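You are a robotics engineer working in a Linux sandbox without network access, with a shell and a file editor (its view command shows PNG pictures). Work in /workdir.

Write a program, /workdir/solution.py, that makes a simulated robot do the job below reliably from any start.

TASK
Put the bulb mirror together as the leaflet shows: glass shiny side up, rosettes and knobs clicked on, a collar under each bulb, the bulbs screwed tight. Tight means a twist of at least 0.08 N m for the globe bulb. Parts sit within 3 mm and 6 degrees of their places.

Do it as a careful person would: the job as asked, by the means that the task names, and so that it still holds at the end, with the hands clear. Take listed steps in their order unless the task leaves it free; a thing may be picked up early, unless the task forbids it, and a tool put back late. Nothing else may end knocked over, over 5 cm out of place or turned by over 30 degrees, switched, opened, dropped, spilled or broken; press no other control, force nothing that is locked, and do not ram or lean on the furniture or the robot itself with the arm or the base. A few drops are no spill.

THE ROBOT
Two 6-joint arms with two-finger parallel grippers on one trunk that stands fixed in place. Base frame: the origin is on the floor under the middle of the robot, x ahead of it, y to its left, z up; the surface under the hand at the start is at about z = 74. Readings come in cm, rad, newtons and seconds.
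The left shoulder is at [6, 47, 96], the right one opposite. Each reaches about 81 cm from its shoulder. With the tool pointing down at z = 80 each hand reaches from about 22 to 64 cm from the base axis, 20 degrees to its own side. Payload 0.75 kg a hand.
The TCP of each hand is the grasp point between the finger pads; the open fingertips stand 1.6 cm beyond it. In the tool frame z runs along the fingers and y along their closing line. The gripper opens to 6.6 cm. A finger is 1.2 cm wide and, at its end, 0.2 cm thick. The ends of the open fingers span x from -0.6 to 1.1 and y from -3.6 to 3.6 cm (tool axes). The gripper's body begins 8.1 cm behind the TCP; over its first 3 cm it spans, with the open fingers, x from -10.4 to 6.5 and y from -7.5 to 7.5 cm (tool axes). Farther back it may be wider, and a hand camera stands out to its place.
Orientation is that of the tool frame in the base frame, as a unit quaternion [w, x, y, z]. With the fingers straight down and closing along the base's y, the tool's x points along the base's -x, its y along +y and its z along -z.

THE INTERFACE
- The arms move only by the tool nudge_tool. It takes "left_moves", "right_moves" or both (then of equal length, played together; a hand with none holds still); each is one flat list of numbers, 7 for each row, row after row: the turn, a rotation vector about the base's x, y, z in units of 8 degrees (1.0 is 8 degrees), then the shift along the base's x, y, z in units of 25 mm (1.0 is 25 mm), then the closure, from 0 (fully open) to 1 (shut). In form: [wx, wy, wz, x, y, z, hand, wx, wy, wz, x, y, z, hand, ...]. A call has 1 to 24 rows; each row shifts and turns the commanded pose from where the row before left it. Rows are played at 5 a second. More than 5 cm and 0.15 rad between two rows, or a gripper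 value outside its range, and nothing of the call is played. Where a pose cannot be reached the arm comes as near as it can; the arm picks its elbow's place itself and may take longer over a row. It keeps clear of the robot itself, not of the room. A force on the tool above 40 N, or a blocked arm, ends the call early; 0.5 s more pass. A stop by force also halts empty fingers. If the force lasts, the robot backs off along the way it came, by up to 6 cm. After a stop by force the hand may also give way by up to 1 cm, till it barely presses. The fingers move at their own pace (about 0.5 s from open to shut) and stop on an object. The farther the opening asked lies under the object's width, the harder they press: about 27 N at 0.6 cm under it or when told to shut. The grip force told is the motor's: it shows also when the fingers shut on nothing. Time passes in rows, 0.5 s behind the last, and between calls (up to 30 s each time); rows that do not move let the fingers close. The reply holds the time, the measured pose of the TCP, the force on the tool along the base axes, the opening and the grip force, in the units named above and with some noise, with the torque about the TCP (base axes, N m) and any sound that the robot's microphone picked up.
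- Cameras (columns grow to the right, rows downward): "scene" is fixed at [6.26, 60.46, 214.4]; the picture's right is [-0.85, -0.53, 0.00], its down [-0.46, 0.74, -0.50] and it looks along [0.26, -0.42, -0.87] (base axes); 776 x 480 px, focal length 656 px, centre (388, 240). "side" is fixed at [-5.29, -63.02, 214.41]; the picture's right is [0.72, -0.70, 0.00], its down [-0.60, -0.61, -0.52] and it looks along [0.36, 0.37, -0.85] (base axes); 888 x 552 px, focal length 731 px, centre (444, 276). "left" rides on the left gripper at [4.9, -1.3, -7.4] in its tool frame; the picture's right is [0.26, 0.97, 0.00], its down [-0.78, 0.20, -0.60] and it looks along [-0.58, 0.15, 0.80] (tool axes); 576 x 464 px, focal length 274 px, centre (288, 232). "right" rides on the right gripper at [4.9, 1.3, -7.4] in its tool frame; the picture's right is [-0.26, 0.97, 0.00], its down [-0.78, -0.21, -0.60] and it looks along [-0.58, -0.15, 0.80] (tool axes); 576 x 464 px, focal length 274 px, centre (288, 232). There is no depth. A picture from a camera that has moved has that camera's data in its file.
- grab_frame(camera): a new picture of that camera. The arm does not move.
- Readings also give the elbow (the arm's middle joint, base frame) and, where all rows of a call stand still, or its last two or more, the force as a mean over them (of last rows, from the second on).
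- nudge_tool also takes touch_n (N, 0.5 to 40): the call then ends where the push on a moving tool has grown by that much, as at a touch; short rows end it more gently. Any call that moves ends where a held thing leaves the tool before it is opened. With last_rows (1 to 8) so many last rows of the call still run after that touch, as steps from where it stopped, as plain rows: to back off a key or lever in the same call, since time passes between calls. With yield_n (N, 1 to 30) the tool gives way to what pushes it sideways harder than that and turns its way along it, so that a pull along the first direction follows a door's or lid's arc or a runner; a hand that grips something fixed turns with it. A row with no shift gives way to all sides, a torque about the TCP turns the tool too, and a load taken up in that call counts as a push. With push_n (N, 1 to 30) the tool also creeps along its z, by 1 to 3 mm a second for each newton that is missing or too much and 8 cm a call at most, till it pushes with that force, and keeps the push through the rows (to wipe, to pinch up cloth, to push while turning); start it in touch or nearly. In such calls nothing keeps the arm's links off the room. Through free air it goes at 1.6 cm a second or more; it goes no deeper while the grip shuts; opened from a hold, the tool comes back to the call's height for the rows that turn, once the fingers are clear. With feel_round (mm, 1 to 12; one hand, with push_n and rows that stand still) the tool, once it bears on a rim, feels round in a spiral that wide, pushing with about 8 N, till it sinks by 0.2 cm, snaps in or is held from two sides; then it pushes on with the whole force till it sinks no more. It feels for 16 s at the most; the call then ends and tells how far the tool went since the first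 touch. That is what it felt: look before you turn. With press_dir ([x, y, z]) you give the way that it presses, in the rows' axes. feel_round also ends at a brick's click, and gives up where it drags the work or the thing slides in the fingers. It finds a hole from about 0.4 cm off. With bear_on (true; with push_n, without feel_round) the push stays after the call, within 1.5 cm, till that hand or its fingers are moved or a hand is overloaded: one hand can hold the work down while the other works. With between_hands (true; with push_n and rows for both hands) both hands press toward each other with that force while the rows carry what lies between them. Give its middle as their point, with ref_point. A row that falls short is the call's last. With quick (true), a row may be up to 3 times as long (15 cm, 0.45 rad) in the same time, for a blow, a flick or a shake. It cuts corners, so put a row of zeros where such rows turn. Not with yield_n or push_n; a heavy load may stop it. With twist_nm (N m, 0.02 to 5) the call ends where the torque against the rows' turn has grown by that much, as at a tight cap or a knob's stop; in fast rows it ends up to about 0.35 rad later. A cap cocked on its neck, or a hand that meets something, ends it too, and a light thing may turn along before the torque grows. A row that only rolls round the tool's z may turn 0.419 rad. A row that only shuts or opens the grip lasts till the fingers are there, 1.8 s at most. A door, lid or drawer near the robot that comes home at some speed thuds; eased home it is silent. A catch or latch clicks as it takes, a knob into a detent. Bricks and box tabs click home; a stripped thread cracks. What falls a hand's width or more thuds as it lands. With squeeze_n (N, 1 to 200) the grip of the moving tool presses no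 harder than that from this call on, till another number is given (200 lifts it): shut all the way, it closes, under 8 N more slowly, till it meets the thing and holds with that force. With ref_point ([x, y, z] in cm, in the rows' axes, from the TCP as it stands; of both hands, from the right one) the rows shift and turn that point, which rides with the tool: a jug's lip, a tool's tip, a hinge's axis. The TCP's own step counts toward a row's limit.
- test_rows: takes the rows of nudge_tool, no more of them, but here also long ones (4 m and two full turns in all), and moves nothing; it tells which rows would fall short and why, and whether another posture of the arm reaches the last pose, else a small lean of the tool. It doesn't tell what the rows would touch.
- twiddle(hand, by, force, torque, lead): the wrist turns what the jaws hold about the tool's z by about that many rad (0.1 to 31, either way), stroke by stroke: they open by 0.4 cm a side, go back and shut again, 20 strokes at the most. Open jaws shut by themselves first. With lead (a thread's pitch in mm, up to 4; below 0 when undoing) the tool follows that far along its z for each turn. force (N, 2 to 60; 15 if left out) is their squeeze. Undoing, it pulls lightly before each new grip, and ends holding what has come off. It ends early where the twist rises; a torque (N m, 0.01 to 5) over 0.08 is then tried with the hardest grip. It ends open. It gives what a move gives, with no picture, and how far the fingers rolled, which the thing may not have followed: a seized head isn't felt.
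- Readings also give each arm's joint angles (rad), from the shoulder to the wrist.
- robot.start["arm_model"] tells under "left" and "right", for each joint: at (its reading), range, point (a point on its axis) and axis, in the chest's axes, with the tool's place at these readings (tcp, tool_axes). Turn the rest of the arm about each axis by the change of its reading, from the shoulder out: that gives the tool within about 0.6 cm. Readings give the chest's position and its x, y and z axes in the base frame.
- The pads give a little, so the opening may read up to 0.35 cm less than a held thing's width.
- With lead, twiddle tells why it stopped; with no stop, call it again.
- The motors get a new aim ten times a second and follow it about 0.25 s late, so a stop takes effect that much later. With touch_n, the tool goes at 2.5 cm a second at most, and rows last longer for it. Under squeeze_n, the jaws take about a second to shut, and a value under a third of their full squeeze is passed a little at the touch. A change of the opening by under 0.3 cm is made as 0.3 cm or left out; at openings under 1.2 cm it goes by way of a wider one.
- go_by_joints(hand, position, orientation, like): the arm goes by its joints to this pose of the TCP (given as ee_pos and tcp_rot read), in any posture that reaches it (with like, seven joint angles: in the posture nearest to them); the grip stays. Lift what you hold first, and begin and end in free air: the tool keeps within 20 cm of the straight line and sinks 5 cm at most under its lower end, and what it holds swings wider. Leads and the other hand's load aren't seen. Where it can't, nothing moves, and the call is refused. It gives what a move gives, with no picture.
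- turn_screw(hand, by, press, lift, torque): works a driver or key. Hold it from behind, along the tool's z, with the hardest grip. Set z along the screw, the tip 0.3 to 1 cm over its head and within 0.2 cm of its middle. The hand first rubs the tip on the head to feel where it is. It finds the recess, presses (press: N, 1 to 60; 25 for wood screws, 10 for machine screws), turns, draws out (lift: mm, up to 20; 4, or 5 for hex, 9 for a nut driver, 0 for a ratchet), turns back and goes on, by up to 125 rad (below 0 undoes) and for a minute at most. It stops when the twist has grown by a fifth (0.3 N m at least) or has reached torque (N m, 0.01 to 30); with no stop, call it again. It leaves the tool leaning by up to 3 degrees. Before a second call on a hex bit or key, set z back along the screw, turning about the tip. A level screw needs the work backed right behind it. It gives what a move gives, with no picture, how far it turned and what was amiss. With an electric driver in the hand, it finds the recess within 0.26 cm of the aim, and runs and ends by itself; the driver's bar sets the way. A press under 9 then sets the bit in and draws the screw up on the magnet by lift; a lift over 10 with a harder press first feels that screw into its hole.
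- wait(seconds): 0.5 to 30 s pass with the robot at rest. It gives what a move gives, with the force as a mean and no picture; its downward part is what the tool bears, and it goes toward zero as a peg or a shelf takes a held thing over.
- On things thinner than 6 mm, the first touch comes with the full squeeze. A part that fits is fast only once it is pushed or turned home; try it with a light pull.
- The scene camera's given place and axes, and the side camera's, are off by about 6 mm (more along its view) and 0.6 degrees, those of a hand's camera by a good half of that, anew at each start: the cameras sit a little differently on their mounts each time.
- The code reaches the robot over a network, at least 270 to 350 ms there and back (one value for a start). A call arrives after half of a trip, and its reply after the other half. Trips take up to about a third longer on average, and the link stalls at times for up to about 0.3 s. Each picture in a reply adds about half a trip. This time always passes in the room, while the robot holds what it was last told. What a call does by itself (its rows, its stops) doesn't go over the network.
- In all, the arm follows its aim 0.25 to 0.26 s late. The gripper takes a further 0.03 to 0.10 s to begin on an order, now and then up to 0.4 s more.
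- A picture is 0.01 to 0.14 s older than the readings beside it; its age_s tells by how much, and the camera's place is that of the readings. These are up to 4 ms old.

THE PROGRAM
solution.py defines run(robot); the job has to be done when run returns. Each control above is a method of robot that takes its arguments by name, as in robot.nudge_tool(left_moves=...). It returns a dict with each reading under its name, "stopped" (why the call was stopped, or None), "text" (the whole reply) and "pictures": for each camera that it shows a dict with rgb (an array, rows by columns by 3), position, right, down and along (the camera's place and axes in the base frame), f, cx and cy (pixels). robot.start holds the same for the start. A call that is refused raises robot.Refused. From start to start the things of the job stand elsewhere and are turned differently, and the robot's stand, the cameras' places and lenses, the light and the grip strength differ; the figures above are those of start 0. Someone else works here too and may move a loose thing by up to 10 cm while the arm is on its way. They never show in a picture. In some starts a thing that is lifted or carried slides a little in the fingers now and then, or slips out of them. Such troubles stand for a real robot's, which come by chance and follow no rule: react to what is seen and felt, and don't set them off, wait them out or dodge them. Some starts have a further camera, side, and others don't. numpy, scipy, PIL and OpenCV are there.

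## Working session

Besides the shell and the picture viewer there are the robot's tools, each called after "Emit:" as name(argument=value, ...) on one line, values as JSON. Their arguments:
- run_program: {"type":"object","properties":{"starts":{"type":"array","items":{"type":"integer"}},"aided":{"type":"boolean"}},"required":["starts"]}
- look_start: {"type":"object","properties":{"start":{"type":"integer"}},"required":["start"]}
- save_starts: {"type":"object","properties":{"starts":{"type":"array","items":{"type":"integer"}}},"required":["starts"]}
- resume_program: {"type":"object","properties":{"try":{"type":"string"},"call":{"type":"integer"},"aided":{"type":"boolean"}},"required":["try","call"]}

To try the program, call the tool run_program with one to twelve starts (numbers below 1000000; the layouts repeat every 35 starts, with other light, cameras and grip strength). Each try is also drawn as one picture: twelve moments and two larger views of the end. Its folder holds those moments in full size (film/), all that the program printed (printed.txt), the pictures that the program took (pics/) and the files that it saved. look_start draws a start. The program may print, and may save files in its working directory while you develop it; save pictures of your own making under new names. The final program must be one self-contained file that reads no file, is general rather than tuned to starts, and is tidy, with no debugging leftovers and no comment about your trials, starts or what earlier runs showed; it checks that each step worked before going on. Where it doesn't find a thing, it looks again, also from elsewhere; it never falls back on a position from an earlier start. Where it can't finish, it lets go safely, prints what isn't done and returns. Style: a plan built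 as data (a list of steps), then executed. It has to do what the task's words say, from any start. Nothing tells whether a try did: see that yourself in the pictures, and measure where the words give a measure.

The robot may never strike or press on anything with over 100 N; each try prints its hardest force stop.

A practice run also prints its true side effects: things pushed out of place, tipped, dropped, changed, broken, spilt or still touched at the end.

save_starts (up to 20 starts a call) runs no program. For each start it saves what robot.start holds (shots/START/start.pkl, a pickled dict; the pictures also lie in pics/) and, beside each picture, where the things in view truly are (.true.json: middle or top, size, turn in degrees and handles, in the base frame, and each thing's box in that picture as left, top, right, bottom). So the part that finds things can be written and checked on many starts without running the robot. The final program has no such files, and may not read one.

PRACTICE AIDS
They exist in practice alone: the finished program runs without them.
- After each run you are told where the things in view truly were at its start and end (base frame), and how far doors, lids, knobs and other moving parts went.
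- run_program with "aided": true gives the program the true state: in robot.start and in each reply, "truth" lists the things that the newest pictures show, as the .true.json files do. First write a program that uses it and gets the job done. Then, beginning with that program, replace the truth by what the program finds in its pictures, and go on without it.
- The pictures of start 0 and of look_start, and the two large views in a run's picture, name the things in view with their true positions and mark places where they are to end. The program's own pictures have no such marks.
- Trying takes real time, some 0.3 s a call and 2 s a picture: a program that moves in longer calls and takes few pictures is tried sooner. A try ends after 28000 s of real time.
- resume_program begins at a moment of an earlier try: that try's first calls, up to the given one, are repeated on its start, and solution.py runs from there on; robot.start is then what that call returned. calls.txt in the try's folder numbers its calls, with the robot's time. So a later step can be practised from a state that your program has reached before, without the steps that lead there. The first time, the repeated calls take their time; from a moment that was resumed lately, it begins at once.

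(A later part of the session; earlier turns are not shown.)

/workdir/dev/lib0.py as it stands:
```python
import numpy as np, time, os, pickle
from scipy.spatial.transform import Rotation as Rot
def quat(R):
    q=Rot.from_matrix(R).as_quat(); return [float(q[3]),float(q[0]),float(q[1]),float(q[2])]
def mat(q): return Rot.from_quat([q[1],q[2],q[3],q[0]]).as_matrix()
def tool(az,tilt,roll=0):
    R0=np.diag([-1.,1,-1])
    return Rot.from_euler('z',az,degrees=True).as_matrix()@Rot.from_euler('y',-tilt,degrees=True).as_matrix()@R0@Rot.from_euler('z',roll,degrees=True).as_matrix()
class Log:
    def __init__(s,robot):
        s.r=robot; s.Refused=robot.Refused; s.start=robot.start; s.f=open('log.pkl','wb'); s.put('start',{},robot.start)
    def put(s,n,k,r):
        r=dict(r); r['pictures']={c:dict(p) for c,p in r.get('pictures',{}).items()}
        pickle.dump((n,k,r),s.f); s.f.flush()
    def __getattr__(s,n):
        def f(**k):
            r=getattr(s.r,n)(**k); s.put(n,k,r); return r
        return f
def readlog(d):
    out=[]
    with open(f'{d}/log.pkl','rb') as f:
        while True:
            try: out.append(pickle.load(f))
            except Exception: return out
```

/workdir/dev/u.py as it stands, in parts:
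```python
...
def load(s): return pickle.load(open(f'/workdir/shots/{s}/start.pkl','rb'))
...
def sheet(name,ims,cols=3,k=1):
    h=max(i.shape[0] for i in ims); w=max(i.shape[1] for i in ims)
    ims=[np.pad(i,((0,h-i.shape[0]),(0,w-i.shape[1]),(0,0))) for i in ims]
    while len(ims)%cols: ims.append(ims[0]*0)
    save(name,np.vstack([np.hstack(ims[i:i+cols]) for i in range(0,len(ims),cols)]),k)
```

View /workdir/v/fleft.png

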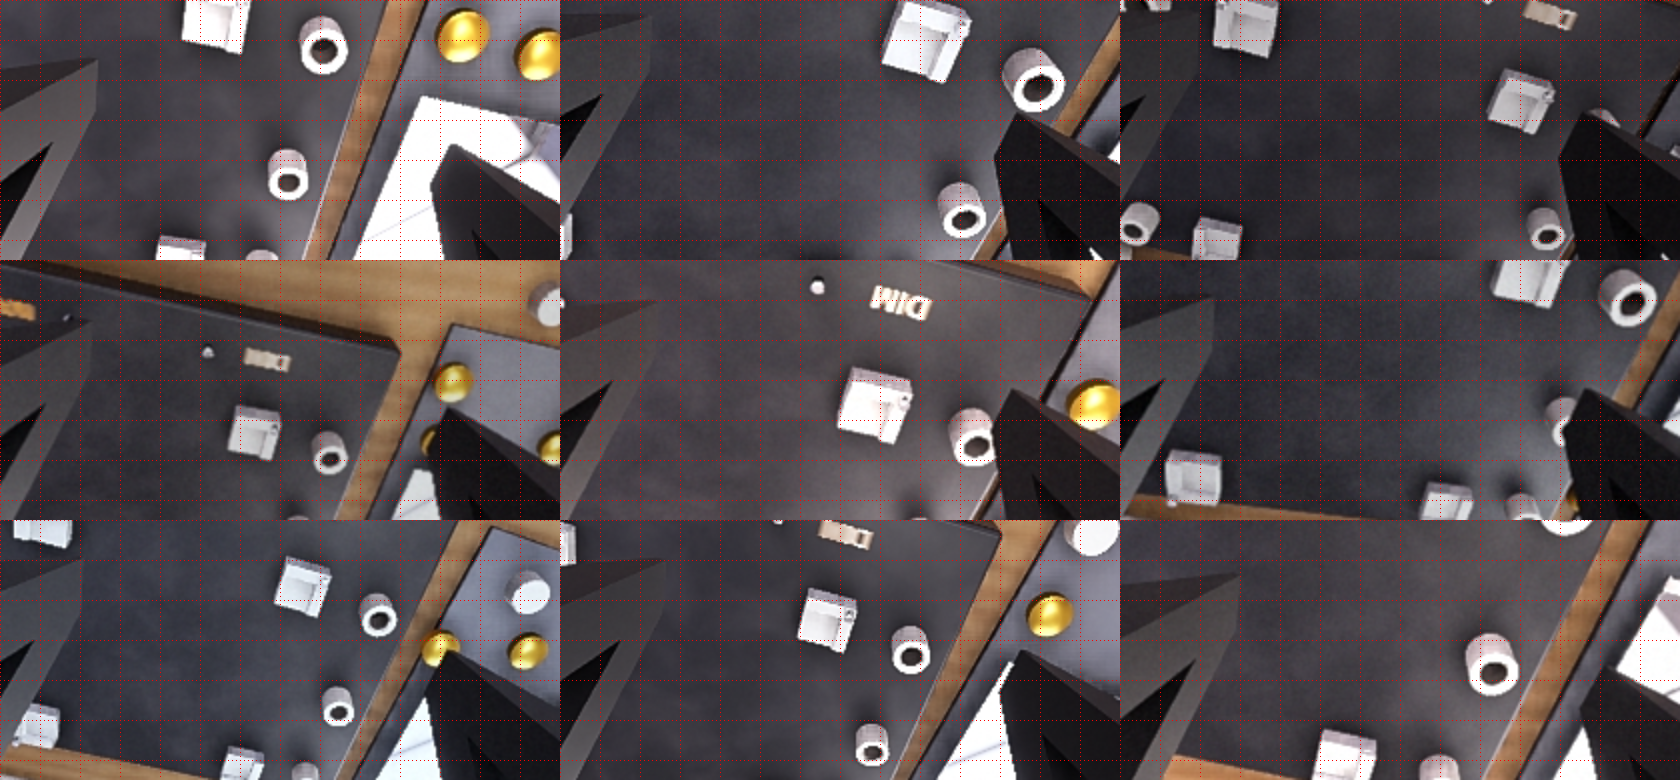

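```bash
cd /workdir; cat > dev/ba0.py <<'E'
import sys; sys.path.insert(0,'/workdir/dev')
from u import *
from scipy.optimize import least_squares
from scipy.ndimage import map_coordinates
np.set_printoptions(precision=3,suppress=True,linewidth=170)
G0=dict(zp=76.5,zs=79.5,su0=2.5,sdu=8.5,sv=14.7,sr=1.25,hr=.72,hz=.1,so=10.5,si=7.1,sw=9.65,zb=78.,zw=78.5,gu=2.5)
A=np.linspace(0,2*np.pi,32,endpoint=False)
def circ(u,v,z,r): return np.stack([u+r*np.cos(A),v+r*np.sin(A),np.full(len(A),z)],1)
def box(u,v,z): return np.array([[a,b,c] for a in u for b in v for c in z],float)
def solids(g):
    S=[]
    for sv in (1,-1):
        for k in (-1,0,1):
            u=g['su0']+k*g['sdu']; v=sv*g['sv']
            S.append((np.vstack([circ(u,v,g['zp'],g['sr']),circ(u,v,g['zs'],g['sr'])]),1))
            S.append((circ(u,v,g['zs']-g['hz'],g['hr']),-1))
        for su in (1,-1):
            U=lambda *a:[g['gu']+su*x for x in a]; V=lambda *a:[sv*x for x in a]
            S.append((box(U(g['si'],g['so']),V(g['si'],g['so']),[g['zp'],g['zb']]),1))
            S.append((box(U(g['sw'],g['so']),V(g['si'],g['so']),[g['zb'],g['zw']]),1))
            S.append((box(U(g['si'],g['so']),V(g['sw'],g['so']),[g['zb'],g['zw']]),1))
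    return S
def pr(p,R,X,f=274.,c=(287.5,231.5)):
    d=(X-p)@R; return d[:,:2]/np.maximum(d[:,2:],.5)*f+c, d[:,2]
FM={}
def fmask(h):
    if h not in FM:
        m=np.zeros((464,576),np.uint8)
        for P in ([(0,160),(205,138),(212,180),(70,464),(0,464)],[(372,178),(576,290),(576,464),(400,464),(352,215)]):
            cv2.fillPoly(m,[np.array(P)],1)
        FM[h]=m if h=='left' else m[:,::-1]
    return FM[h]
def samples(S,p,R,h,step=3):
    off=np.cumsum([0]+[len(s[0]) for s in S]); V=np.vstack([s[0] for s in S]); uv,z=pr(p,R,V)
    H=[]
    for k,s in enumerate(S):
        a=uv[off[k]:off[k+1]]
        if z[off[k]:off[k+1]].min()<3 or a[:,0].max()<0 or a[:,0].min()>576 or a[:,1].max()<0 or a[:,1].min()>464: continue
        H.append((k,off[k]+cv2.convexHull(a.astype(np.float32),returnPoints=False)[:,0],s[1]))
    out=[]
    for k,I,pol in H:
        J=np.roll(I,-1); L=np.linalg.norm(uv[J]-uv[I],axis=1); c=np.concatenate([[0],np.cumsum(L)])
        s=np.arange(step/2,c[-1],step); e=np.searchsorted(c,s)-1; t=(s-c[e])/L[e]
        i,j=I[e],J[e]; t3=t*z[i]/(t*z[i]+(1-t)*z[j])
        q=uv[i]*(1-t[:,None])+uv[j]*t[:,None]; d=(uv[j]-uv[i])/L[e][:,None]; n=np.stack([d[:,1],-d[:,0]],1)
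        ok=(q[:,0]>5)&(q[:,0]<570)&(q[:,1]>5)&(q[:,1]<458)&((L[e]<5)|((t*L[e]>1.5)&((1-t)*L[e]>1.5)))
        if pol>0:
            for k2,I2,p2 in H:
                if k2!=k and p2>0:
                    a=uv[I2]; d2=np.roll(a,-1,0)-a; n2=np.stack([d2[:,1],-d2[:,0]],1)/np.linalg.norm(d2,axis=1)[:,None].clip(1e-6)
                    ok&=(((q+n*2)@n2.T-(a*n2).sum(1)).max(1)>0)
        qi=np.clip(q.round().astype(int),0,[575,463]); ok&=fmask(h)[qi[:,1],qi[:,0]]==0
        out.append(np.column_stack([i,j,t3,q,n,np.full(len(i),pol),np.full(len(i),k)])[ok])
    return np.vstack(out) if out else np.zeros((0,9))
def match(W,sm,r):
    q,n,pol=sm[:,3:5],sm[:,5:7],sm[:,7]
    s=np.arange(-r-1,r+1.01,.5); P=q[:,None]+n[:,None]*s[None,:,None]
    I=map_coordinates(W,[P[...,1],P[...,0]],order=1,mode='nearest')
    g=-(I[:,4:]-I[:,:-4])*pol[:,None]; s=s[2:-2]
    k=(g*np.exp(-.5*(s/r)**2)).argmax(1).clip(1,len(s)-2); ar=np.arange(len(k))
    a,b,c=g[ar,k-1],g[ar,k],g[ar,k+1]; d=np.clip((a-c)/(2*(a-2*b+c)-1e-6),-1,1)
    return q+n*(s[k]+d*.5)[:,None], b
def white(rgb): return cv2.GaussianBlur(rgb.min(2).astype(np.float32),(0,0),.7)
def apply(p,R,x): return p+x[:3], Rot.from_rotvec(x[3:]).as_matrix()@R
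def fit(W,S,p0,R0,h,x=None,rs=(10,6,4,3,2)):
    V=np.vstack([s[0] for s in S])
    if x is None:
        T=np.zeros((464,576),np.float32); uvs=[]
        for v,pol in S:
            a,z=pr(p0,R0,v)
            if z.min()>3: cv2.fillConvexPoly(T,cv2.convexHull(a.astype(np.float32)).round().astype(np.int32),1. if pol>0 else 0.)
        T=cv2.GaussianBlur(T,(0,0),2)-cv2.GaussianBlur(T,(0,0),8); T*=1-fmask(h)
        Wp=np.pad(W,40,mode='edge'); c=cv2.matchTemplate(Wp,T,cv2.TM_CCORR); k=np.unravel_index(c.argmax(),c.shape)
        du,dv=k[1]-40,k[0]-40
        x=np.r_[0,0,0,R0@np.array([dv,-du,0])/274*.75]
    for r in rs:
        sm=samples(S,*apply(p0,R0,x),h)
        if len(sm)<30: return None
        m,w=match(W,sm,r); ok=w>15; sm=sm[ok]; m=m[ok]
        i,j=sm[:,0].astype(int),sm[:,1].astype(int); X=V[i]*(1-sm[:,2:3])+V[j]*sm[:,2:3]
        fun=lambda x: np.r_[((pr(*apply(p0,R0,x),X)[0]-m)*sm[:,5:7]).sum(1),x[:3]/1.,x[3:]/.05]
        o=least_squares(fun,x,loss='cauchy',f_scale=max(.5,r/5)); x=o.x
    return x,sm,m,o.fun[:-6],np.sqrt(np.diag(np.linalg.inv(o.jac.T@o.jac)))
def views(d,fr=(45,4.3)):
    L=readlog(d); out=[]
    for i,(n,k,r) in enumerate(L):
        if i and n=='grab_frame' and k['camera'] in ('left','right'):
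            p=r['pictures'][k['camera']]; R=np.stack([p['right'],p['down'],p['along']],1); U,_,Vt=np.linalg.svd(R)
            out.append(dict(h=k['camera'],rgb=p['rgb'],p=p['position']-np.r_[fr,0],R=U@Vt,r=L[i-1][2],prev=L[max(0,i-3)][2],d=d))
    return out
if __name__=='__main__':
    Vs=sum([views(d) for d in sorted(glob.glob('/workdir/runs/005_*'))],[])
    g=dict(G0); keys=[k for k in g if k not in ('su0','zs')]
    for it in range(3):
        S=solids(g)
        for v in Vs:
            o=fit(white(v['rgb']),S,v['p'],v['R'],v['h'],v.get('x') if v.get('ok') else None,(10,6,4,3,2) if not v.get('ok') else (3,2))
            v['ok']=o is not None and np.median(abs(o[3]))<[.9,.5,.4][it] and len(o[1])>100
            if o: v['x'],v['sm'],v['m'],v['res'],v['sd']=o
        ok=[v for v in Vs if v['ok']]; print(len(ok),len(Vs),np.median([np.median(abs(v['res'])) for v in ok]))
        for gn in range(3):
            V0=np.vstack([s[0] for s in solids(g)]); dV=[(np.vstack([s[0] for s in solids({**g,k:g[k]+1e-3})])-V0) for k in keys]
            Hs=np.eye(len(keys))*1.; bs=np.zeros(len(keys)); sv=[]
            for v in ok:
                sm=v['sm']; i,j=sm[:,0].astype(int),sm[:,1].astype(int)
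                f=lambda x,V:((pr(*apply(v['p'],v['R'],x),V[i]*(1-sm[:,2:3])+V[j]*sm[:,2:3])[0]-v['m'])*sm[:,5:7]).sum(1)
                r=f(v['x'],V0); w=1/(1+(r/.5)**2)
                Jx=np.stack([(f(v['x']+e*1e-4,V0)-r)/1e-4 for e in np.eye(6)],1); Jg=np.stack([(f(v['x'],V0+d)-r)/1e-3 for d in dV],1)
                Hi=np.linalg.inv(Jx.T@(Jx*w[:,None])+np.diag([1,1,1,400,400,400])); B=Jx.T@(Jg*w[:,None]); bx=Jx.T@(w*r)
                Hs+=Jg.T@(Jg*w[:,None])-B.T@Hi@B; bs+=Jg.T@(w*r)-B.T@Hi@bx; sv.append((Hi,B,bx))
            free=np.array([k!='sv' for k in keys]); dg=np.zeros(len(keys)); dg[free]=-np.linalg.solve(Hs[np.ix_(free,free)],bs[free])
            for k,d in zip(keys,dg): g[k]+=d
            for v,(Hi,B,bx) in zip(ok,sv): v['x']=v['x']-Hi@(bx+B@dg)
        print({k:round(float(x),3) for k,x in g.items()})
    pickle.dump((g,[{k:x for k,x in v.items() if k!='rgb'} for v in Vs]),open('/workdir/dev/ba0.pkl','wb'))
    ims=[]
    for v in Vs[::13]:
        im=v['rgb'].copy()
        if 'sm' in v:
            for q in samples(solids(g),*apply(v['p'],v['R'],v['x']),v['h'])[:,3:5].round().astype(int): im[q[1],q[0]]=(0,255,0) if v['ok'] else (255,0,0)
        ims.append(im[:320])
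    sheet('a',ims,3)
E
time python3 dev/ba0.py
```

```text
145 156 0.46818699786631024
{'zp': 76.697, 'zs': 79.5, 'su0': 2.5, 'sdu': 8.463, 'sv': 14.7, 'sr': 1.222, 'hr': 0.7, 'hz': 0.133, 'so': 10.46, 'si': 7.168, 'sw': 9.593, 'zb': 78.188, 'zw': 78.616, 'gu': 2.506}
105 156 0.3694677921669889
{'zp': 77.034, 'zs': 79.5, 'su0': 2.5, 'sdu': 8.442, 'sv': 14.7, 'sr': 1.215, 'hr': 0.696, 'hz': 0.137, 'so': 10.447, 'si': 7.215, 'sw': 9.573, 'zb': 78.379, 'zw': 78.773, 'gu': 2.505}
86 156 0.334200761521836
{'zp': 77.334, 'zs': 79.5, 'su0': 2.5, 'sdu': 8.44, 'sv': 14.7, 'sr': 1.217, 'hr': 0.695, 'hz': 0.131, 'so': 10.451, 'si': 7.241, 'sw': 9.595, 'zb': 78.508, 'zw': 78.883, 'gu': 2.505}
real	0m31.872s
user	0m31.305s
sys	0m0.644s
```

View /workdir/v/a.png

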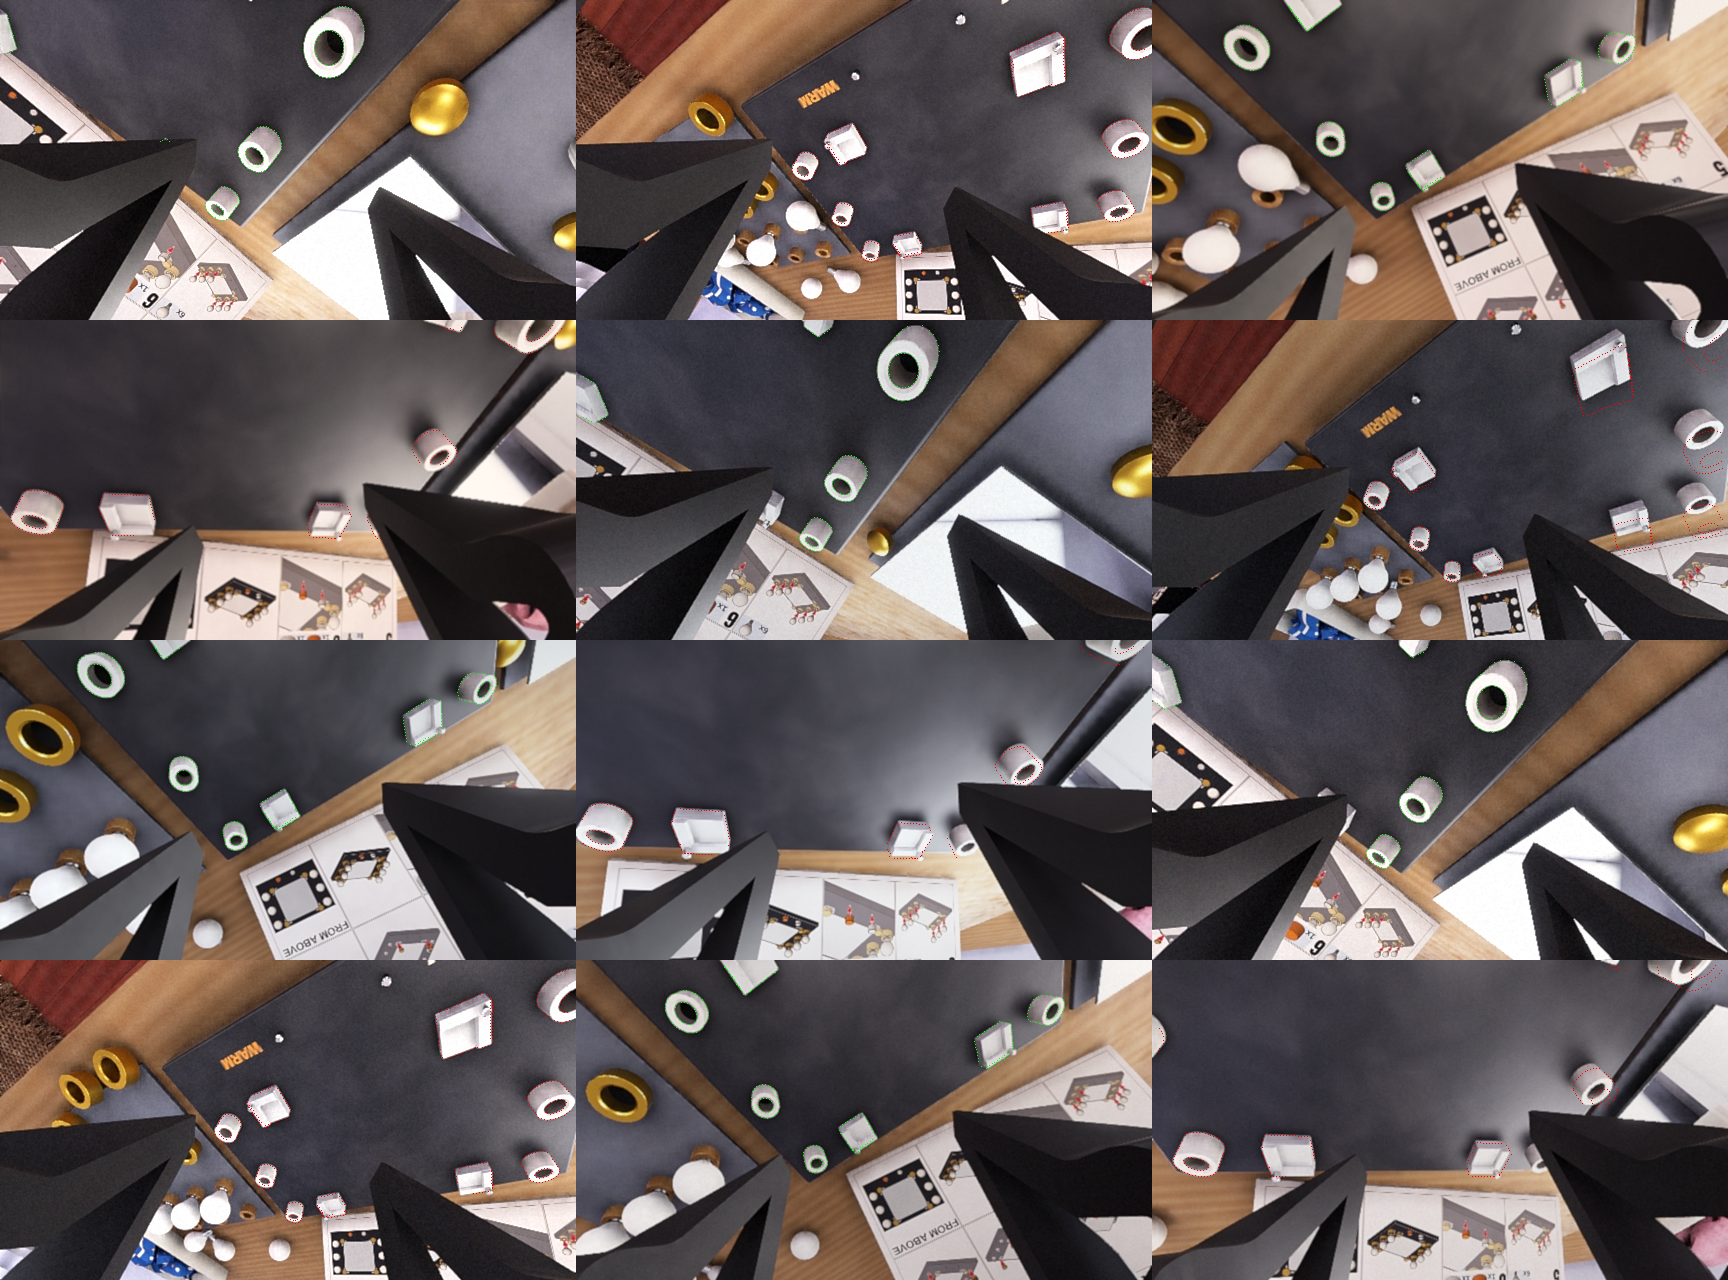

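```bash
cd /workdir; python3 - <<'E'
import re
s=open('dev/ba0.py').read()
s=s.replace("G0=dict(zp=76.5,zs=79.5,su0=2.5,sdu=8.5,sv=14.7,sr=1.25,hr=.72,hz=.1,so=10.5,si=7.1,sw=9.65,zb=78.,zw=78.5,gu=2.5)","G0=dict(zp=77.5,zs=79.6,su0=2.5,sdu=8.45,sv=14.7,sr=1.22,hr=.7,hz=.13,so=10.45,si=7.24,sw=9.6,zb=78.6,zw=79.,gu=2.5)")
s=s.replace("for it in range(3):","for it in range(6):").replace("[.9,.5,.4][it]",".6")
s=s.replace("    pickle.dump","""    U=np.vstack([v['sm'][:,3:7] for v in ok]); Rr=np.concatenate([v['res'] for v in ok]); q=(U[:,:2]-(287.5,231.5))/274; r2=(q**2).sum(1); rad=(q*U[:,2:]).sum(1)
    for a in np.arange(0,1.8,.2):
        m=(r2>a)&(r2<a+.2)&(abs(Rr)<2); print(round(a,1),m.sum(),(Rr[m]*rad[m]).sum()/(rad[m]**2).sum(),np.median(Rr[m]))
    pickle.dump""")
open('dev/ba0.py','w').write(s)
E
time python3 dev/ba0.py
```

```text
149 156 0.18179103096681148
{'zp': 77.451, 'zs': 79.6, 'su0': 2.5, 'sdu': 8.443, 'sv': 14.7, 'sr': 1.215, 'hr': 0.694, 'hz': 0.138, 'so': 10.449, 'si': 7.248, 'sw': 9.583, 'zb': 78.607, 'zw': 78.992, 'gu': 2.505}
147 156 0.1527303519344332
{'zp': 77.448, 'zs': 79.6, 'su0': 2.5, 'sdu': 8.443, 'sv': 14.7, 'sr': 1.215, 'hr': 0.693, 'hz': 0.138, 'so': 10.448, 'si': 7.249, 'sw': 9.578, 'zb': 78.612, 'zw': 78.994, 'gu': 2.506}
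146 156 0.1493917811491759
{'zp': 77.449, 'zs': 79.6, 'su0': 2.5, 'sdu': 8.442, 'sv': 14.7, 'sr': 1.215, 'hr': 0.693, 'hz': 0.138, 'so': 10.448, 'si': 7.25, 'sw': 9.578, 'zb': 78.612, 'zw': 78.994, 'gu': 2.506}
148 156 0.1504692083596787
{'zp': 77.448, 'zs': 79.6, 'su0': 2.5, 'sdu': 8.442, 'sv': 14.7, 'sr': 1.215, 'hr': 0.693, 'hz': 0.138, 'so': 10.447, 'si': 7.25, 'sw': 9.575, 'zb': 78.613, 'zw': 78.995, 'gu': 2.506}
148 156 0.15206510329365708
{'zp': 77.449, 'zs': 79.6, 'su0': 2.5, 'sdu': 8.442, 'sv': 14.7, 'sr': 1.215, 'hr': 0.693, 'hz': 0.138, 'so': 10.447, 'si': 7.25, 'sw': 9.576, 'zb': 78.613, 'zw': 78.994, 'gu': 2.506}
148 156 0.15098465279468526
{'zp': 77.449, 'zs': 79.6, 'su0': 2.5, 'sdu': 8.442, 'sv': 14.7, 'sr': 1.215, 'hr': 0.693, 'hz': 0.138, 'so': 10.447, 'si': 7.25, 'sw': 9.576, 'zb': 78.613, 'zw': 78.995, 'gu': 2.506}
0.0 16059 -0.06846184815487805 -0.018144914429644
0.2 6341 -0.065352991605259 -0.0006411505140097125
0.4 4579 -0.010506834500899058 0.0035683563914723953
0.6 3540 -0.04416272235501918 0.008262930564696446
0.8 3193 -0.014345889665427165 0.024300593907875853
1.0 2133 -0.038727189808119455 0.012012144190093336
1.2 1132 -0.04320821447543066 0.009848214367837858
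1.4 489 0.05612836782309313 0.0017598062777327422
1.6 83 0.02703075807385323 0.027579950787309834
real	0m42.203s
user	0m41.825s
sys	0m0.544s
```

```bash
cd /workdir; sed -i 's/^G0=.*/G0=dict(zp=77.43,zs=79.6,su0=2.5,sdu=8.5,sv=14.8,sr=1.22,hr=.7,hz=.14,so=10.52,si=7.3,sw=9.64,zb=78.6,zw=79.,gu=2.5)/; s/for it in range(6)/for it in range(2)/' dev/ba0.py; python3 dev/ba0.py | head -4
cat > dev/kin0.py <<'E'
import sys; sys.path.insert(0,'/workdir/dev')
from ba0 import *
g,Vs=pickle.load(open('/workdir/dev/ba0.pkl','rb'))
ACT=[0,1,3,4,5,6]
def fk(m,q,full=False):
    R=np.eye(3); t=np.zeros(3); pts=[]; ax=[]
    for j in ACT:
        a=np.array(m['axis'][j]); a/=np.linalg.norm(a); c=np.array(m['point'][j])+[0,0,96]
        pts.append(R@c+t); ax.append(R@a)
        Q=Rot.from_rotvec(a*(q[j]-m['at'][j])).as_matrix(); t=R@(c-Q@c)+t; R=R@Q
    return R@(np.array(m['tcp'])+[0,0,96])+t, R@np.array(m['tool_axes']).T, np.array(pts), np.array(ax)
if __name__=='__main__':
  for d in sorted({v['d'] for v in Vs})[:2]:
    st=readlog(d)[0][2]
    for h in ('left','right'):
        m=st['arm_model'][h]; print(d,h)
        for v in [v for v in Vs if v['d']==d and v['h']==h and v['ok'] and v['sd'][:3].max()<.15][:12]:
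            q=np.array(v['r'][h+'_joint angles']); p,R,_,_=fk(m,q)
            pc=v['p']+[45,4.3,0]; Rc=v['R']; dR=Rot.from_rotvec(v['x'][3:]).as_matrix()
            tcp=pc+v['x'][:3]+dR@(p-pc)
            print(q[ACT].round(2),'fk-read',(p-v['r'][h+'_ee_pos']).round(2),'dcam',v['x'][:3].round(2),'dtcp',(tcp-p).round(2),'rot',np.degrees(v['x'][3:]).round(1))
E
python3 dev/kin0.py
```

```text
146 156 0.15638950111883487
{'zp': 77.434, 'zs': 79.6, 'su0': 2.5, 'sdu': 8.5, 'sv': 14.8, 'sr': 1.223, 'hr': 0.699, 'hz': 0.14, 'so': 10.519, 'si': 7.3, 'sw': 9.643, 'zb': 78.602, 'zw': 78.991, 'gu': 2.505}
147 156 0.15367238286590204
{'zp': 77.433, 'zs': 79.6, 'su0': 2.5, 'sdu': 8.5, 'sv': 14.8, 'sr': 1.223, 'hr': 0.698, 'hz': 0.14, 'so': 10.519, 'si': 7.3, 'sw': 9.643, 'zb': 78.604, 'zw': 78.991, 'gu': 2.506}
/workdir/runs/005_start10 left
[ 0.7   0.16  2.09 -0.23  0.46  1.21] fk-read [-0.04 -0.03 -0.02] dcam [0.43 0.38 0.36] dtcp [0.3  0.57 0.25] rot [-0.7  0.7  2.2]
[0.82 0.35 1.8  0.05 0.66 0.67] fk-read [-0.05  0.03 -0.03] dcam [0.49 0.21 0.33] dtcp [0.44 0.37 0.26] rot [-0.6  0.8  2.1]
[ 0.84  0.46  1.42 -0.09  0.78 -0.2 ] fk-read [-0.   -0.01  0.05] dcam [0.27 0.02 0.3 ] dtcp [0.35 0.1  0.3 ] rot [-1.   1.   1.6]
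[ 0.89  0.47  1.6  -0.07  0.61  0.1 ] fk-read [-0.04 -0.02 -0.01] dcam [0.37 0.11 0.34] dtcp [0.45 0.24 0.3 ] rot [-0.9  1.   1.8]
[0.9  0.1  1.71 0.   1.12 1.11] fk-read [ 0.02 -0.02  0.06] dcam [0.35 0.24 0.26] dtcp [0.22 0.33 0.17] rot [-0.5  0.8  1.6]
[ 0.77  0.25  1.89 -0.12  0.62  0.84] fk-read [ 0.03  0.03 -0.01] dcam [0.5  0.24 0.37] dtcp [0.42 0.42 0.27] rot [-0.8  0.8  2.1]
[0.78 0.36 1.66 0.02 1.26 0.68] fk-read [-0.01  0.04  0.  ] dcam [0.44 0.08 0.32] dtcp [0.3  0.16 0.26] rot [-0.4  0.7  1.8]
[ 0.92  0.57  1.44 -0.07  0.9   0.94] fk-read [ 0.07 -0.    0.03] dcam [0.52 0.24 0.29] dtcp [0.42 0.4  0.2 ] rot [-0.5  0.8  1.9]
[0.96 0.39 1.44 0.   0.95 0.56] fk-read [-0.    0.    0.08] dcam [0.41 0.12 0.33] dtcp [0.38 0.24 0.25] rot [-0.6  1.   1.6]
[ 0.84  0.21  1.91 -0.01  0.97  0.28] fk-read [-0.03  0.01  0.01] dcam [ 0.34 -0.04  0.3 ] dtcp [0.32 0.07 0.26] rot [-0.6  0.7  2. ]
[0.94 0.54 1.46 0.   1.15 1.08] fk-read [ 0.03 -0.03  0.05] dcam [-0.13  0.16  0.26] dtcp [-0.21  0.29  0.25] rot [0.5 0.4 0.9]
[ 0.78  0.27  1.57 -0.01  1.21 -0.24] fk-read [ 0.03 -0.    0.03] dcam [ 0.22 -0.11  0.24] dtcp [ 0.23 -0.11  0.25] rot [-0.9  0.8  1.6]
/workdir/runs/005_start10 right
[ 0.84  0.59  0.97 -0.04  1.28  1.04] fk-read [-0.06  0.02 -0.03] dcam [-0.36  0.77  0.5 ] dtcp [-0.36  0.65  0.51] rot [ 0.8 -0.2 -2. ]
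[ 0.96  0.3   1.54  0.03  1.08 -0.52] fk-read [-0.03  0.02  0.04] dcam [-0.76 -0.13  0.25] dtcp [-0.55 -0.2   0.27] rot [ 0.2  0.  -2. ]
[ 0.89  0.75  1.11 -0.14  0.85  1.28] fk-read [-0.02  0.    0.02] dcam [-0.68  1.23 -0.31] dtcp [-0.58  0.91 -0.13] rot [-1.4 -1.3 -1.5]
[ 1.    0.72  1.   -0.14  0.97  0.46] fk-read [-0.06  0.03 -0.  ] dcam [-1.51  0.01 -0.83] dtcp [-1.26 -0.01 -0.45] rot [ 1.5 -2.4 -1.2]
[ 1.12  0.6   1.41 -0.08  0.66  0.8 ] fk-read [ 0.04 -0.   -0.02] dcam [-0.7   1.59 -0.32] dtcp [-0.65  1.02 -0.55] rot [-3.9  0.3 -1.8]
[ 1.02  0.67  1.21 -0.01  1.41  0.62] fk-read [ 0.01 -0.01 -0.06] dcam [-0.65  0.59  0.24] dtcp [-0.53  0.45  0.32] rot [ 0.2 -1.  -2.1]
[ 0.94  0.88  0.75 -0.09  1.15  0.46] fk-read [-0.01  0.   -0.03] dcam [-0.81  0.41  0.21] dtcp [-0.72  0.28  0.27] rot [ 1.  -0.2 -1.8]
[ 0.76  0.59  1.34 -0.    0.99  0.49] fk-read [0.01 0.02 0.08] dcam [-0.65  0.58  0.35] dtcp [-0.57  0.43  0.4 ] rot [ 0.6 -0.4 -2. ]
[ 0.78  0.84  0.85 -0.01  1.35  0.02] fk-read [0.01 0.07 0.04] dcam [-0.78  0.29  0.34] dtcp [-0.64  0.15  0.39] rot [ 0.4 -0.3 -2.1]
[0.86 0.4  1.6  0.15 0.68 0.52] fk-read [0.05 0.03 0.04] dcam [-0.62  0.49  0.5 ] dtcp [-0.58  0.36  0.5 ] rot [ 0.8  0.3 -1.8]
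[0.98 0.64 1.23 0.06 0.82 0.29] fk-read [-0.05  0.02 -0.07] dcam [-0.78  0.28  0.38] dtcp [-0.69  0.16  0.39] rot [ 0.8  0.5 -1.7]
[ 0.94  0.57  1.32 -0.    1.23  0.12] fk-read [-0.02  0.03 -0.04] dcam [-0.79  0.27  0.33] dtcp [-0.64  0.14  0.38] rot [ 0.3 -0.5 -2. ]
/workdir/runs/005_start20 left
[ 0.7   0.16  2.08 -0.23  0.47  1.21] fk-read [-0.01 -0.02  0.02] dcam [ 0.08  0.15 -0.31] dtcp [ 0.3  -0.13 -0.1 ] rot [ 3.1 -1.2 -4.7]
[ 0.76  0.25  1.9  -0.11  0.62  0.84] fk-read [ 0.06 -0.02  0.05] dcam [ 0.22  0.15 -0.26] dtcp [ 0.32 -0.12 -0.12] rot [ 3.  -1.3 -4.6]
[0.79 0.36 1.66 0.02 1.25 0.68] fk-read [-0.04 -0.02 -0.01] dcam [ 0.28  0.27 -0.26] dtcp [ 0.48  0.25 -0.15] rot [ 2.3 -0.7 -4.4]
[0.96 0.39 1.44 0.   0.95 0.55] fk-read [0.   0.03 0.  ] dcam [ 0.31 -0.   -0.33] dtcp [ 0.34 -0.14 -0.24] rot [ 2.9 -2.1 -3.9]
[ 0.83  0.21  1.91 -0.01  0.97  0.27] fk-read [-0.01  0.04  0.03] dcam [ 0.45  0.14 -0.21] dtcp [ 0.44  0.04 -0.19] rot [ 2.5 -1.1 -4.6]
[ 0.78  0.27  1.57 -0.01  1.21 -0.24] fk-read [ 0.    0.04 -0.02] dcam [ 0.44 -0.16 -0.08] dtcp [ 0.33 -0.07 -0.2 ] rot [ 3.1 -1.3 -3.9]
[ 0.88  0.68  1.16 -0.    1.36  0.97] fk-read [-0.03  0.03 -0.02] dcam [ 0.15  0.17 -0.38] dtcp [ 0.44  0.17 -0.2 ] rot [ 2.3 -1.1 -3.9]
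[0.76 0.56 1.27 0.02 1.24 0.22] fk-read [ 0.04  0.03 -0.03] dcam [ 0.33 -0.03 -0.22] dtcp [ 0.35 -0.03 -0.21] rot [ 2.8 -1.1 -3.9]
[0.62 0.48 1.42 0.   1.01 0.72] fk-read [-0.01 -0.01  0.02] dcam [ 0.16  0.1  -0.29] dtcp [ 0.31  0.01 -0.16] rot [ 3.  -0.9 -4.1]
[ 0.76  0.29  1.88 -0.01  0.96  0.51] fk-read [-0.    0.02 -0.02] dcam [ 0.32  0.27 -0.25] dtcp [ 0.42  0.15 -0.18] rot [ 2.3 -0.8 -4.8]
[ 0.68  0.34  1.46  0.02  1.29 -0.48] fk-read [0.06 0.05 0.01] dcam [ 0.36 -0.23 -0.09] dtcp [ 0.23 -0.05 -0.24] rot [ 3.1 -1.2 -3.8]
/workdir/runs/005_start20 right
[ 0.84  0.6   0.97 -0.04  1.28  1.04] fk-read [-0.02  0.03 -0.03] dcam [ 0.6  -0.43  0.23] dtcp [ 0.39 -0.35  0.03] rot [ 1.4  1.7 -0.7]
[ 0.96  0.3   1.54  0.03  1.09 -0.52] fk-read [-0.03  0.06 -0.01] dcam [0.15 0.25 0.1 ] dtcp [0.08 0.31 0.13] rot [ 1.1  1.9 -1.3]
[1.04 0.96 0.69 0.01 1.64 0.83] fk-read [-0.02  0.05  0.06] dcam [ 0.56 -0.35  0.25] dtcp [ 0.28 -0.28  0.09] rot [ 1.   1.9 -0.8]
[ 0.89  0.75  1.11 -0.13  0.85  1.28] fk-read [-0.02 -0.01 -0.01] dcam [ 0.8  -0.46  0.28] dtcp [ 0.58 -0.49  0.05] rot [ 1.2  1.9 -1.4]
[1.07 0.69 0.93 0.01 1.33 1.02] fk-read [ 0.05 -0.05  0.01] dcam [ 0.63 -0.4   0.29] dtcp [ 0.39 -0.34  0.1 ] rot [ 1.1  2.  -0.8]
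[ 1.    0.72  1.   -0.14  0.97  0.46] fk-read [-0.03  0.02  0.06] dcam [-0.34 -0.33 -0.92] dtcp [-0.19 -0.32 -0.65] rot [ 1.5 -1.5 -0.8]
[ 1.12  0.6   1.41 -0.07  0.67  0.79] fk-read [ 0.05 -0.02  0.02] dcam [ 0.74 -0.01  0.4 ] dtcp [ 0.65 -0.14  0.21] rot [ 0.8  2.  -1.7]
[ 1.02  0.67  1.21 -0.01  1.41  0.62] fk-read [-0.04  0.06 -0.01] dcam [ 0.47 -0.13  0.16] dtcp [ 0.22 -0.11  0.02] rot [ 0.9  1.8 -1.4]
[ 0.94  0.88  0.75 -0.09  1.15  0.46] fk-read [0.03 0.   0.06] dcam [ 0.68 -0.17  0.33] dtcp [ 0.54 -0.16  0.15] rot [ 1.3  2.  -0.9]
[ 0.76  0.58  1.35 -0.    0.98  0.49] fk-read [-0.03  0.05 -0.  ] dcam [ 0.62 -0.14  0.17] dtcp [ 0.48 -0.15  0.04] rot [ 1.4  1.5 -1.5]
[ 0.78  0.84  0.85 -0.01  1.35  0.02] fk-read [ 0.04 -0.02 -0.08] dcam [ 0.47 -0.08  0.12] dtcp [0.31 0.02 0.05] rot [ 1.5  1.7 -0.9]
[ 1.03  0.55  1.29 -0.06  1.09  1.04] fk-read [-0.04  0.06  0.05] dcam [ 0.61 -0.36  0.24] dtcp [ 0.41 -0.35  0.05] rot [ 1.1  1.8 -1.2]
```

```bash
cd /workdir; cat > dev/kin1.py <<'E'
import sys; sys.path.insert(0,'/workdir/dev')
from kin0 import *
def grav(pts,ax,tcp):
    ms=[(.9,(pts[1]+pts[2])/2,2),(.9,pts[2]*.5+pts[4]*.5,4),(.9,pts[4]*.65+tcp*.35,6)]
    return np.array([sum(ax[j]@np.cross((c-pts[j])/100,[0,0,-9.81*m]) for m,c,n in ms if j<n) for j in range(6)])
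def model(m,v,th):
    h=v['h']; q=np.array(v['r'][h+'_joint angles']); p,R,pts,ax=fk(m,q); tau=grav(pts,ax,p)
    qp=np.array(v['prev'][h+'_joint angles']) if h+'_joint angles' in v['prev'] else q
    dq=th[:6]+th[12:18]*tau+th[24:30]*np.sign(q-qp)[ACT]
    q2=q.copy(); q2[ACT]+=dq; p2,R2,_,_=fk(m,q2)
    pc=v['p']+[45,4.3,0]; pl=R.T@(pc-p); Rl=R.T@v['R']
    pc2=p2+R2@(pl+th[6:9]); Rc2=R2@Rot.from_rotvec(th[9:12]).as_matrix()@Rl
    B=Rot.from_rotvec(th[21:24]).as_matrix(); s=pts[1]
    return s+B@(pc2-s)+th[18:21]-[45,4.3,0], B@Rc2
SD=np.r_[[.05]*6,[.4]*3,[.007]*3,[.01]*6,[1]*3,[.02]*3,[.005]*6]
if __name__=='__main__':
  S=solids(g)
  for d in sorted({v['d'] for v in Vs}):
    st=readlog(d)[0][2]; rg=views(d)
    for h in ('left','right'):
        m=st['arm_model'][h]; W=[v for v in Vs if v['d']==d and v['h']==h]; print(d,h)
        def res(th,W):
            o=[]
            for v in W:
                p,R=model(m,v,th); p1,R1=apply(v['p'],v['R'],v['x'])
                o.append(np.r_[p-p1,Rot.from_matrix(R@R1.T).as_rotvec()*20])
            return np.array(o)
        def solve(W,mask):
            full=lambda x:(np.eye(30)[:,mask]@x)*SD
            o=least_squares(lambda x:np.r_[res(full(x),W).ravel()/.05,x*.5],np.zeros(len(mask)),loss='cauchy',f_scale=2); return full(o.x)
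        th=solve([v for v in W if v['ok']],list(range(12)))
        for v,r in zip(W,[r for r in rg if r['h']==h]):
            p,R=model(m,v,th); o=fit(white(r['rgb']),S,v['p'],v['R'],h,np.r_[p-v['p'],Rot.from_matrix(R@v['R'].T).as_rotvec()],(6,4,3,2,2))
            v['ok']=o is not None and np.median(abs(o[3]))<.3 and o[4][:3].max()<.06
            if o: v['x']=o[0]
        W=[v for v in W if v['ok']]
        for nm,mask in (('off+mount',list(range(12))),('+grav',list(range(18))),('+base',list(range(12))+list(range(18,24))),('+grav+base',list(range(24))),('all',list(range(30)))):
            th=solve(W,mask); r=res(th,W)
            print('  %-10s'%nm,len(W),r.std(0).round(3))
            if nm in('all',): print('     off',np.degrees(th[:6]).round(1),'mount',th[6:9].round(2),np.degrees(th[9:12]).round(2),'grav',np.degrees(th[12:18]).round(2),'base',th[18:21].round(2),np.degrees(th[21:24]).round(1),'play',np.degrees(th[24:]).round(2))
  pickle.dump((g,Vs),open('/workdir/dev/ba0.pkl','wb'))
E
time python3 dev/kin1.py
```

```text
/workdir/runs/005_start10 left
  off+mount  8 [0.037 0.019 0.023 0.011 0.015 0.01 ]
  +grav      8 [0.033 0.022 0.019 0.009 0.018 0.01 ]
  +base      8 [0.016 0.009 0.014 0.007 0.012 0.008]
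  +grav+base 8 [0.015 0.009 0.013 0.008 0.012 0.008]
  all        8 [0.016 0.008 0.01  0.01  0.011 0.006]
     off [-0.2  0.4  0.4  1.4  0.2  1.1] mount [-0.25  0.09 -0.04] [-0.06 -0.27 -0.02] grav [-0.    0.02 -0.09  0.01  0.13 -0.  ] base [0.32 0.25 0.15] [-0.2 -0.6  0. ] play [-0.   -0.01 -0.01 -0.01 -0.01 -0.  ]
/workdir/runs/005_start10 right
  off+mount  5 [0.013 0.032 0.037 0.029 0.013 0.01 ]
  +grav      5 [0.01  0.029 0.017 0.036 0.009 0.011]
  +base      5 [0.007 0.014 0.012 0.017 0.011 0.005]
  +grav+base 5 [0.008 0.014 0.011 0.012 0.009 0.005]
  all        5 [0.006 0.004 0.005 0.006 0.008 0.006]
     off [ 0.1 -0.7 -0.2 -0.2 -0.5  2.3] mount [ 0.33  0.37 -0.06] [-0.3   0.06  0.01] grav [-0.    0.06  0.08 -0.03  0.3   0.  ] base [-0.2  -0.03  0.3 ] [-0.2 -0.2  0. ] play [-0.   -0.1  -0.09 -0.02 -0.06  0.  ]
/workdir/runs/005_start20 left
  off+mount  7 [0.021 0.011 0.029 0.016 0.018 0.015]
  +grav      7 [0.021 0.011 0.023 0.018 0.019 0.014]
  +base      7 [0.01  0.01  0.01  0.014 0.015 0.012]
  +grav+base 7 [0.01  0.011 0.01  0.013 0.016 0.013]
  all        7 [0.007 0.011 0.01  0.013 0.016 0.011]
     off [ 0.8  0.4 -0.2 -2.7  0.8 -2.2] mount [-0.35  0.19  0.25] [0.11 0.37 0.04] grav [-0.    0.    0.02 -0.07 -0.04  0.  ] base [ 0.1  -0.19  0.17] [ 0.  -0.3 -0.1] play [-0.01  0.    0.    0.    0.    0.01]
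/workdir/runs/005_start20 right
  off+mount  8 [0.025 0.024 0.038 0.024 0.03  0.013]
  +grav      8 [0.026 0.023 0.025 0.033 0.023 0.012]
  +base      8 [0.02  0.014 0.011 0.02  0.017 0.013]
  +grav+base 8 [0.018 0.013 0.009 0.019 0.015 0.011]
  all        8 [0.016 0.015 0.009 0.014 0.015 0.012]
     off [-0.6 -0.9  0.1  2.1  1.   0. ] mount [-0.4  -0.1   0.27] [-0.   -0.07 -0.02] grav [ 0.    0.05 -0.2  -0.08  0.16  0.  ] base [-0.01 -0.18 -0.17] [-0.2  0.3 -0.1] play [-0.   -0.02 -0.03 -0.01 -0.05 -0.02]
/workdir/runs/005_start6 left
  off+mount  8 [0.018 0.027 0.028 0.017 0.019 0.007]
  +grav      8 [0.014 0.026 0.023 0.016 0.019 0.007]
  +base      8 [0.01  0.015 0.014 0.014 0.012 0.012]
  +grav+base 8 [0.009 0.014 0.013 0.014 0.012 0.012]
  all        8 [0.006 0.014 0.01  0.016 0.009 0.01 ]
     off [ 0.1  0.6  0.1 -0.1 -0.5  1.7] mount [0.02 0.07 0.32] [ 0.29  0.01 -0.06] grav [-0.   -0.01 -0.05 -0.13 -0.08  0.  ] base [-0.09  0.08  0.15] [-0.1 -0.4 -0. ] play [ 0.   -0.01 -0.03 -0.02 -0.02 -0.01]
/workdir/runs/005_start6 right
  off+mount  7 [0.024 0.026 0.037 0.022 0.029 0.004]
  +grav      7 [0.025 0.03  0.029 0.025 0.025 0.003]
  +base      7 [0.025 0.024 0.012 0.017 0.024 0.008]
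  +grav+base 7 [0.025 0.024 0.012 0.016 0.024 0.008]
  all        7 [0.024 0.018 0.008 0.015 0.016 0.015]
     off [-0.6 -0.3 -0.5  2.5  0.4  1.3] mount [ 0.17 -0.14 -0.42] [-0.07 -0.23  0.03] grav [0.   0.01 0.04 0.04 0.1  0.  ] base [ 0.02 -0.26  0.41] [-0.2  0.4 -0.1] play [-0.04 -0.04 -0.   -0.02  0.02 -0.03]
real	0m59.310s
user	0m59.290s
sys	0m0.180s
```

```bash
cd /workdir; cat > solution.py <<'E'
import sys; sys.path.insert(0,'/workdir/dev')
from lib0 import *
def run(robot):
    robot=Log(robot)
    for h,s in (('left',1),('right',-1)):
        robot.go_by_joints(hand=h,position=[50,50*s,108],orientation=quat(tool(0,55)))
    for c in (0,.25,.5,.75,1):
        robot.nudge_tool(left_moves=[0,0,0,0,0,0,c]*3,right_moves=[0,0,0,0,0,0,c]*3)
        robot.grab_frame(camera='left'); robot.grab_frame(camera='right')
    rng=np.random.default_rng(0)
    for pl,pr,t in (([45,25,92],[42,-25,92],10),([58,18,92],[58,-15,92],30)):
        robot.go_by_joints(hand='left',position=pl,orientation=quat(tool(-30,t)))
        robot.go_by_joints(hand='right',position=pr,orientation=quat(tool(30,t)))
        for i in range(24):
            m=[list(np.r_[rng.normal(0,.2,3),rng.normal(0,.4,3),0]) for _ in range(2)]
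            if i%3==2: m=[[-v for v in a] for a in m0]
            m0=m
            robot.nudge_tool(left_moves=m[0],right_moves=m[1])
            if i%6==5: robot.wait(seconds=1.)
E
```

```text
(no output)
```

Emit:
run_program(starts=[41,45])

```text
start 41: the program ran to its end; ended at 91 s after 77 calls; force stops 0; side effects: none; picture: runs/006_start41/film.png
truly, at the start (base frame, cm): bulb mirror frame middle [45.0, 4.3, 76.8], turned -90.0 degrees; square looking glass middle [50.5, 36.3, 76.8], turned -90.0 degrees; bulb collar middle [40.8, -20.9, 75.9], turned -90.0 degrees; bulb collar middle [36.8, -27.5, 75.9], turned -42.0 degrees; bulb collar middle [41.6, -35.3, 75.9], turned 82.0 degrees; bulb collar middle [28.5, -19.8, 75.7], turned 37.0 degrees; bulb collar middle [28.3, -27.1, 75.6], turned 74.0 degrees; bulb collar middle [31.4, -34.9, 75.9], turned 48.0 degrees; globe bulb middle [66.2, -35.5, 75.7], turned -163.0 degrees; globe bulb middle [62.3, -38.3, 75.7], turned -10.0 degrees; globe bulb middle [71.2, -22.4, 75.7], turned -31.0 degrees; globe bulb middle [49.8, -20.9, 78.6], turned -90.0 degrees; globe bulb middle [49.8, -27.5, 78.6], turned -90.0 degrees; globe bulb middle [49.8, -34.1, 78.6], turned -90.0 degrees; corner rosette middle [36.4, 44.6, 75.5], turned 21.0 degrees; corner rosette middle [37.4, 38.9, 75.5], turned -90.0 degrees
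truly, at the end (base frame, cm): bulb mirror frame middle [45.0, 4.3, 76.8], turned -90.0 degrees; square looking glass middle [50.5, 36.3, 76.8], turned -90.0 degrees; bulb collar middle [40.8, -20.9, 75.9], turned -90.0 degrees; bulb collar middle [36.8, -27.5, 75.9], turned -42.0 degrees; bulb collar middle [41.6, -35.3, 75.9], turned 82.0 degrees; bulb collar middle [28.5, -19.8, 75.7], turned 37.0 degrees; bulb collar middle [28.3, -27.1, 75.6], turned 74.0 degrees; bulb collar middle [31.4, -34.9, 75.9], turned 48.0 degrees; globe bulb middle [66.2, -35.5, 75.7], turned -163.0 degrees; globe bulb middle [62.3, -38.3, 75.7], turned -10.0 degrees; globe bulb middle [71.2, -22.4, 75.7], turned -31.0 degrees; globe bulb middle [49.8, -20.9, 78.6], turned -90.0 degrees; globe bulb middle [49.8, -27.5, 78.6], turned -90.0 degrees; globe bulb middle [49.8, -34.1, 78.6], turned -90.0 degrees; corner rosette middle [36.4, 44.6, 75.5], turned 21.0 degrees; corner rosette middle [37.4, 38.9, 75.5], turned -90.0 degrees

start 45: the program ran to its end; ended at 96 s after 77 calls; force stops 0; side effects: none; picture: runs/006_start45/film.png
truly, at the start (base frame, cm): bulb mirror frame middle [45.0, 4.3, 76.8], turned -90.0 degrees; square looking glass middle [50.5, 36.3, 76.8], turned -90.0 degrees; bulb collar middle [40.4, -20.7, 75.9], turned -91.0 degrees; bulb collar middle [42.2, -27.0, 75.9], turned 35.0 degrees; bulb collar middle [40.3, -33.9, 75.9], turned -91.0 degrees; bulb collar middle [30.0, -18.7, 75.9], turned -8.0 degrees; bulb collar middle [33.3, -27.2, 75.9], turned -91.0 degrees; bulb collar middle [34.4, -38.0, 75.7], turned 168.0 degrees; globe bulb middle [65.5, -22.4, 75.7], turned -131.0 degrees; globe bulb middle [68.2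, -32.8, 75.7], turned -48.0 degrees; globe bulb middle [53.4, -42.5, 75.7], turned 172.0 degrees; globe bulb middle [48.2, -17.8, 76.5], turned 3.0 degrees; globe bulb middle [49.3, -27.4, 78.6], turned -91.0 degrees; globe bulb middle [45.8, -38.3, 76.3], turned -119.0 degrees; corner rosette middle [37.4, 44.3, 75.5], turned -90.0 degrees; corner rosette middle [37.4, 39.0, 75.5], turned -90.0 degrees
truly, at the end (base frame, cm): bulb mirror frame middle [45.0, 4.3, 76.8], turned -90.0 degrees; square looking glass middle [50.5, 36.3, 76.8], turned -90.0 degrees; bulb collar middle [40.4, -20.7, 75.9], turned -91.0 degrees; bulb collar middle [42.2, -27.0, 75.9], turned 35.0 degrees; bulb collar middle [40.3, -33.9, 75.9], turned -91.0 degrees; bulb collar middle [30.0, -18.7, 75.9], turned -8.0 degrees; bulb collar middle [33.3, -27.2, 75.9], turned -91.0 degrees; bulb collar middle [34.4, -38.0, 75.7], turned 168.0 degrees; globe bulb middle [65.5, -22.4, 75.7], turned -131.0 degrees; globe bulb middle [68.2, -32.8, 75.7], turned -48.0 degrees; globe bulb middle [53.4, -42.5, 75.7], turned 172.0 degrees; globe bulb middle [48.2, -17.8, 76.5], turned 3.0 degrees; globe bulb middle [49.3, -27.4, 78.6], turned -91.0 degrees; globe bulb middle [45.8, -38.3, 76.3], turned -119.0 degrees; corner rosette middle [37.4, 44.3, 75.5], turned -90.0 degrees; corner rosette middle [37.4, 39.0, 75.5], turned -90.0 degrees
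```

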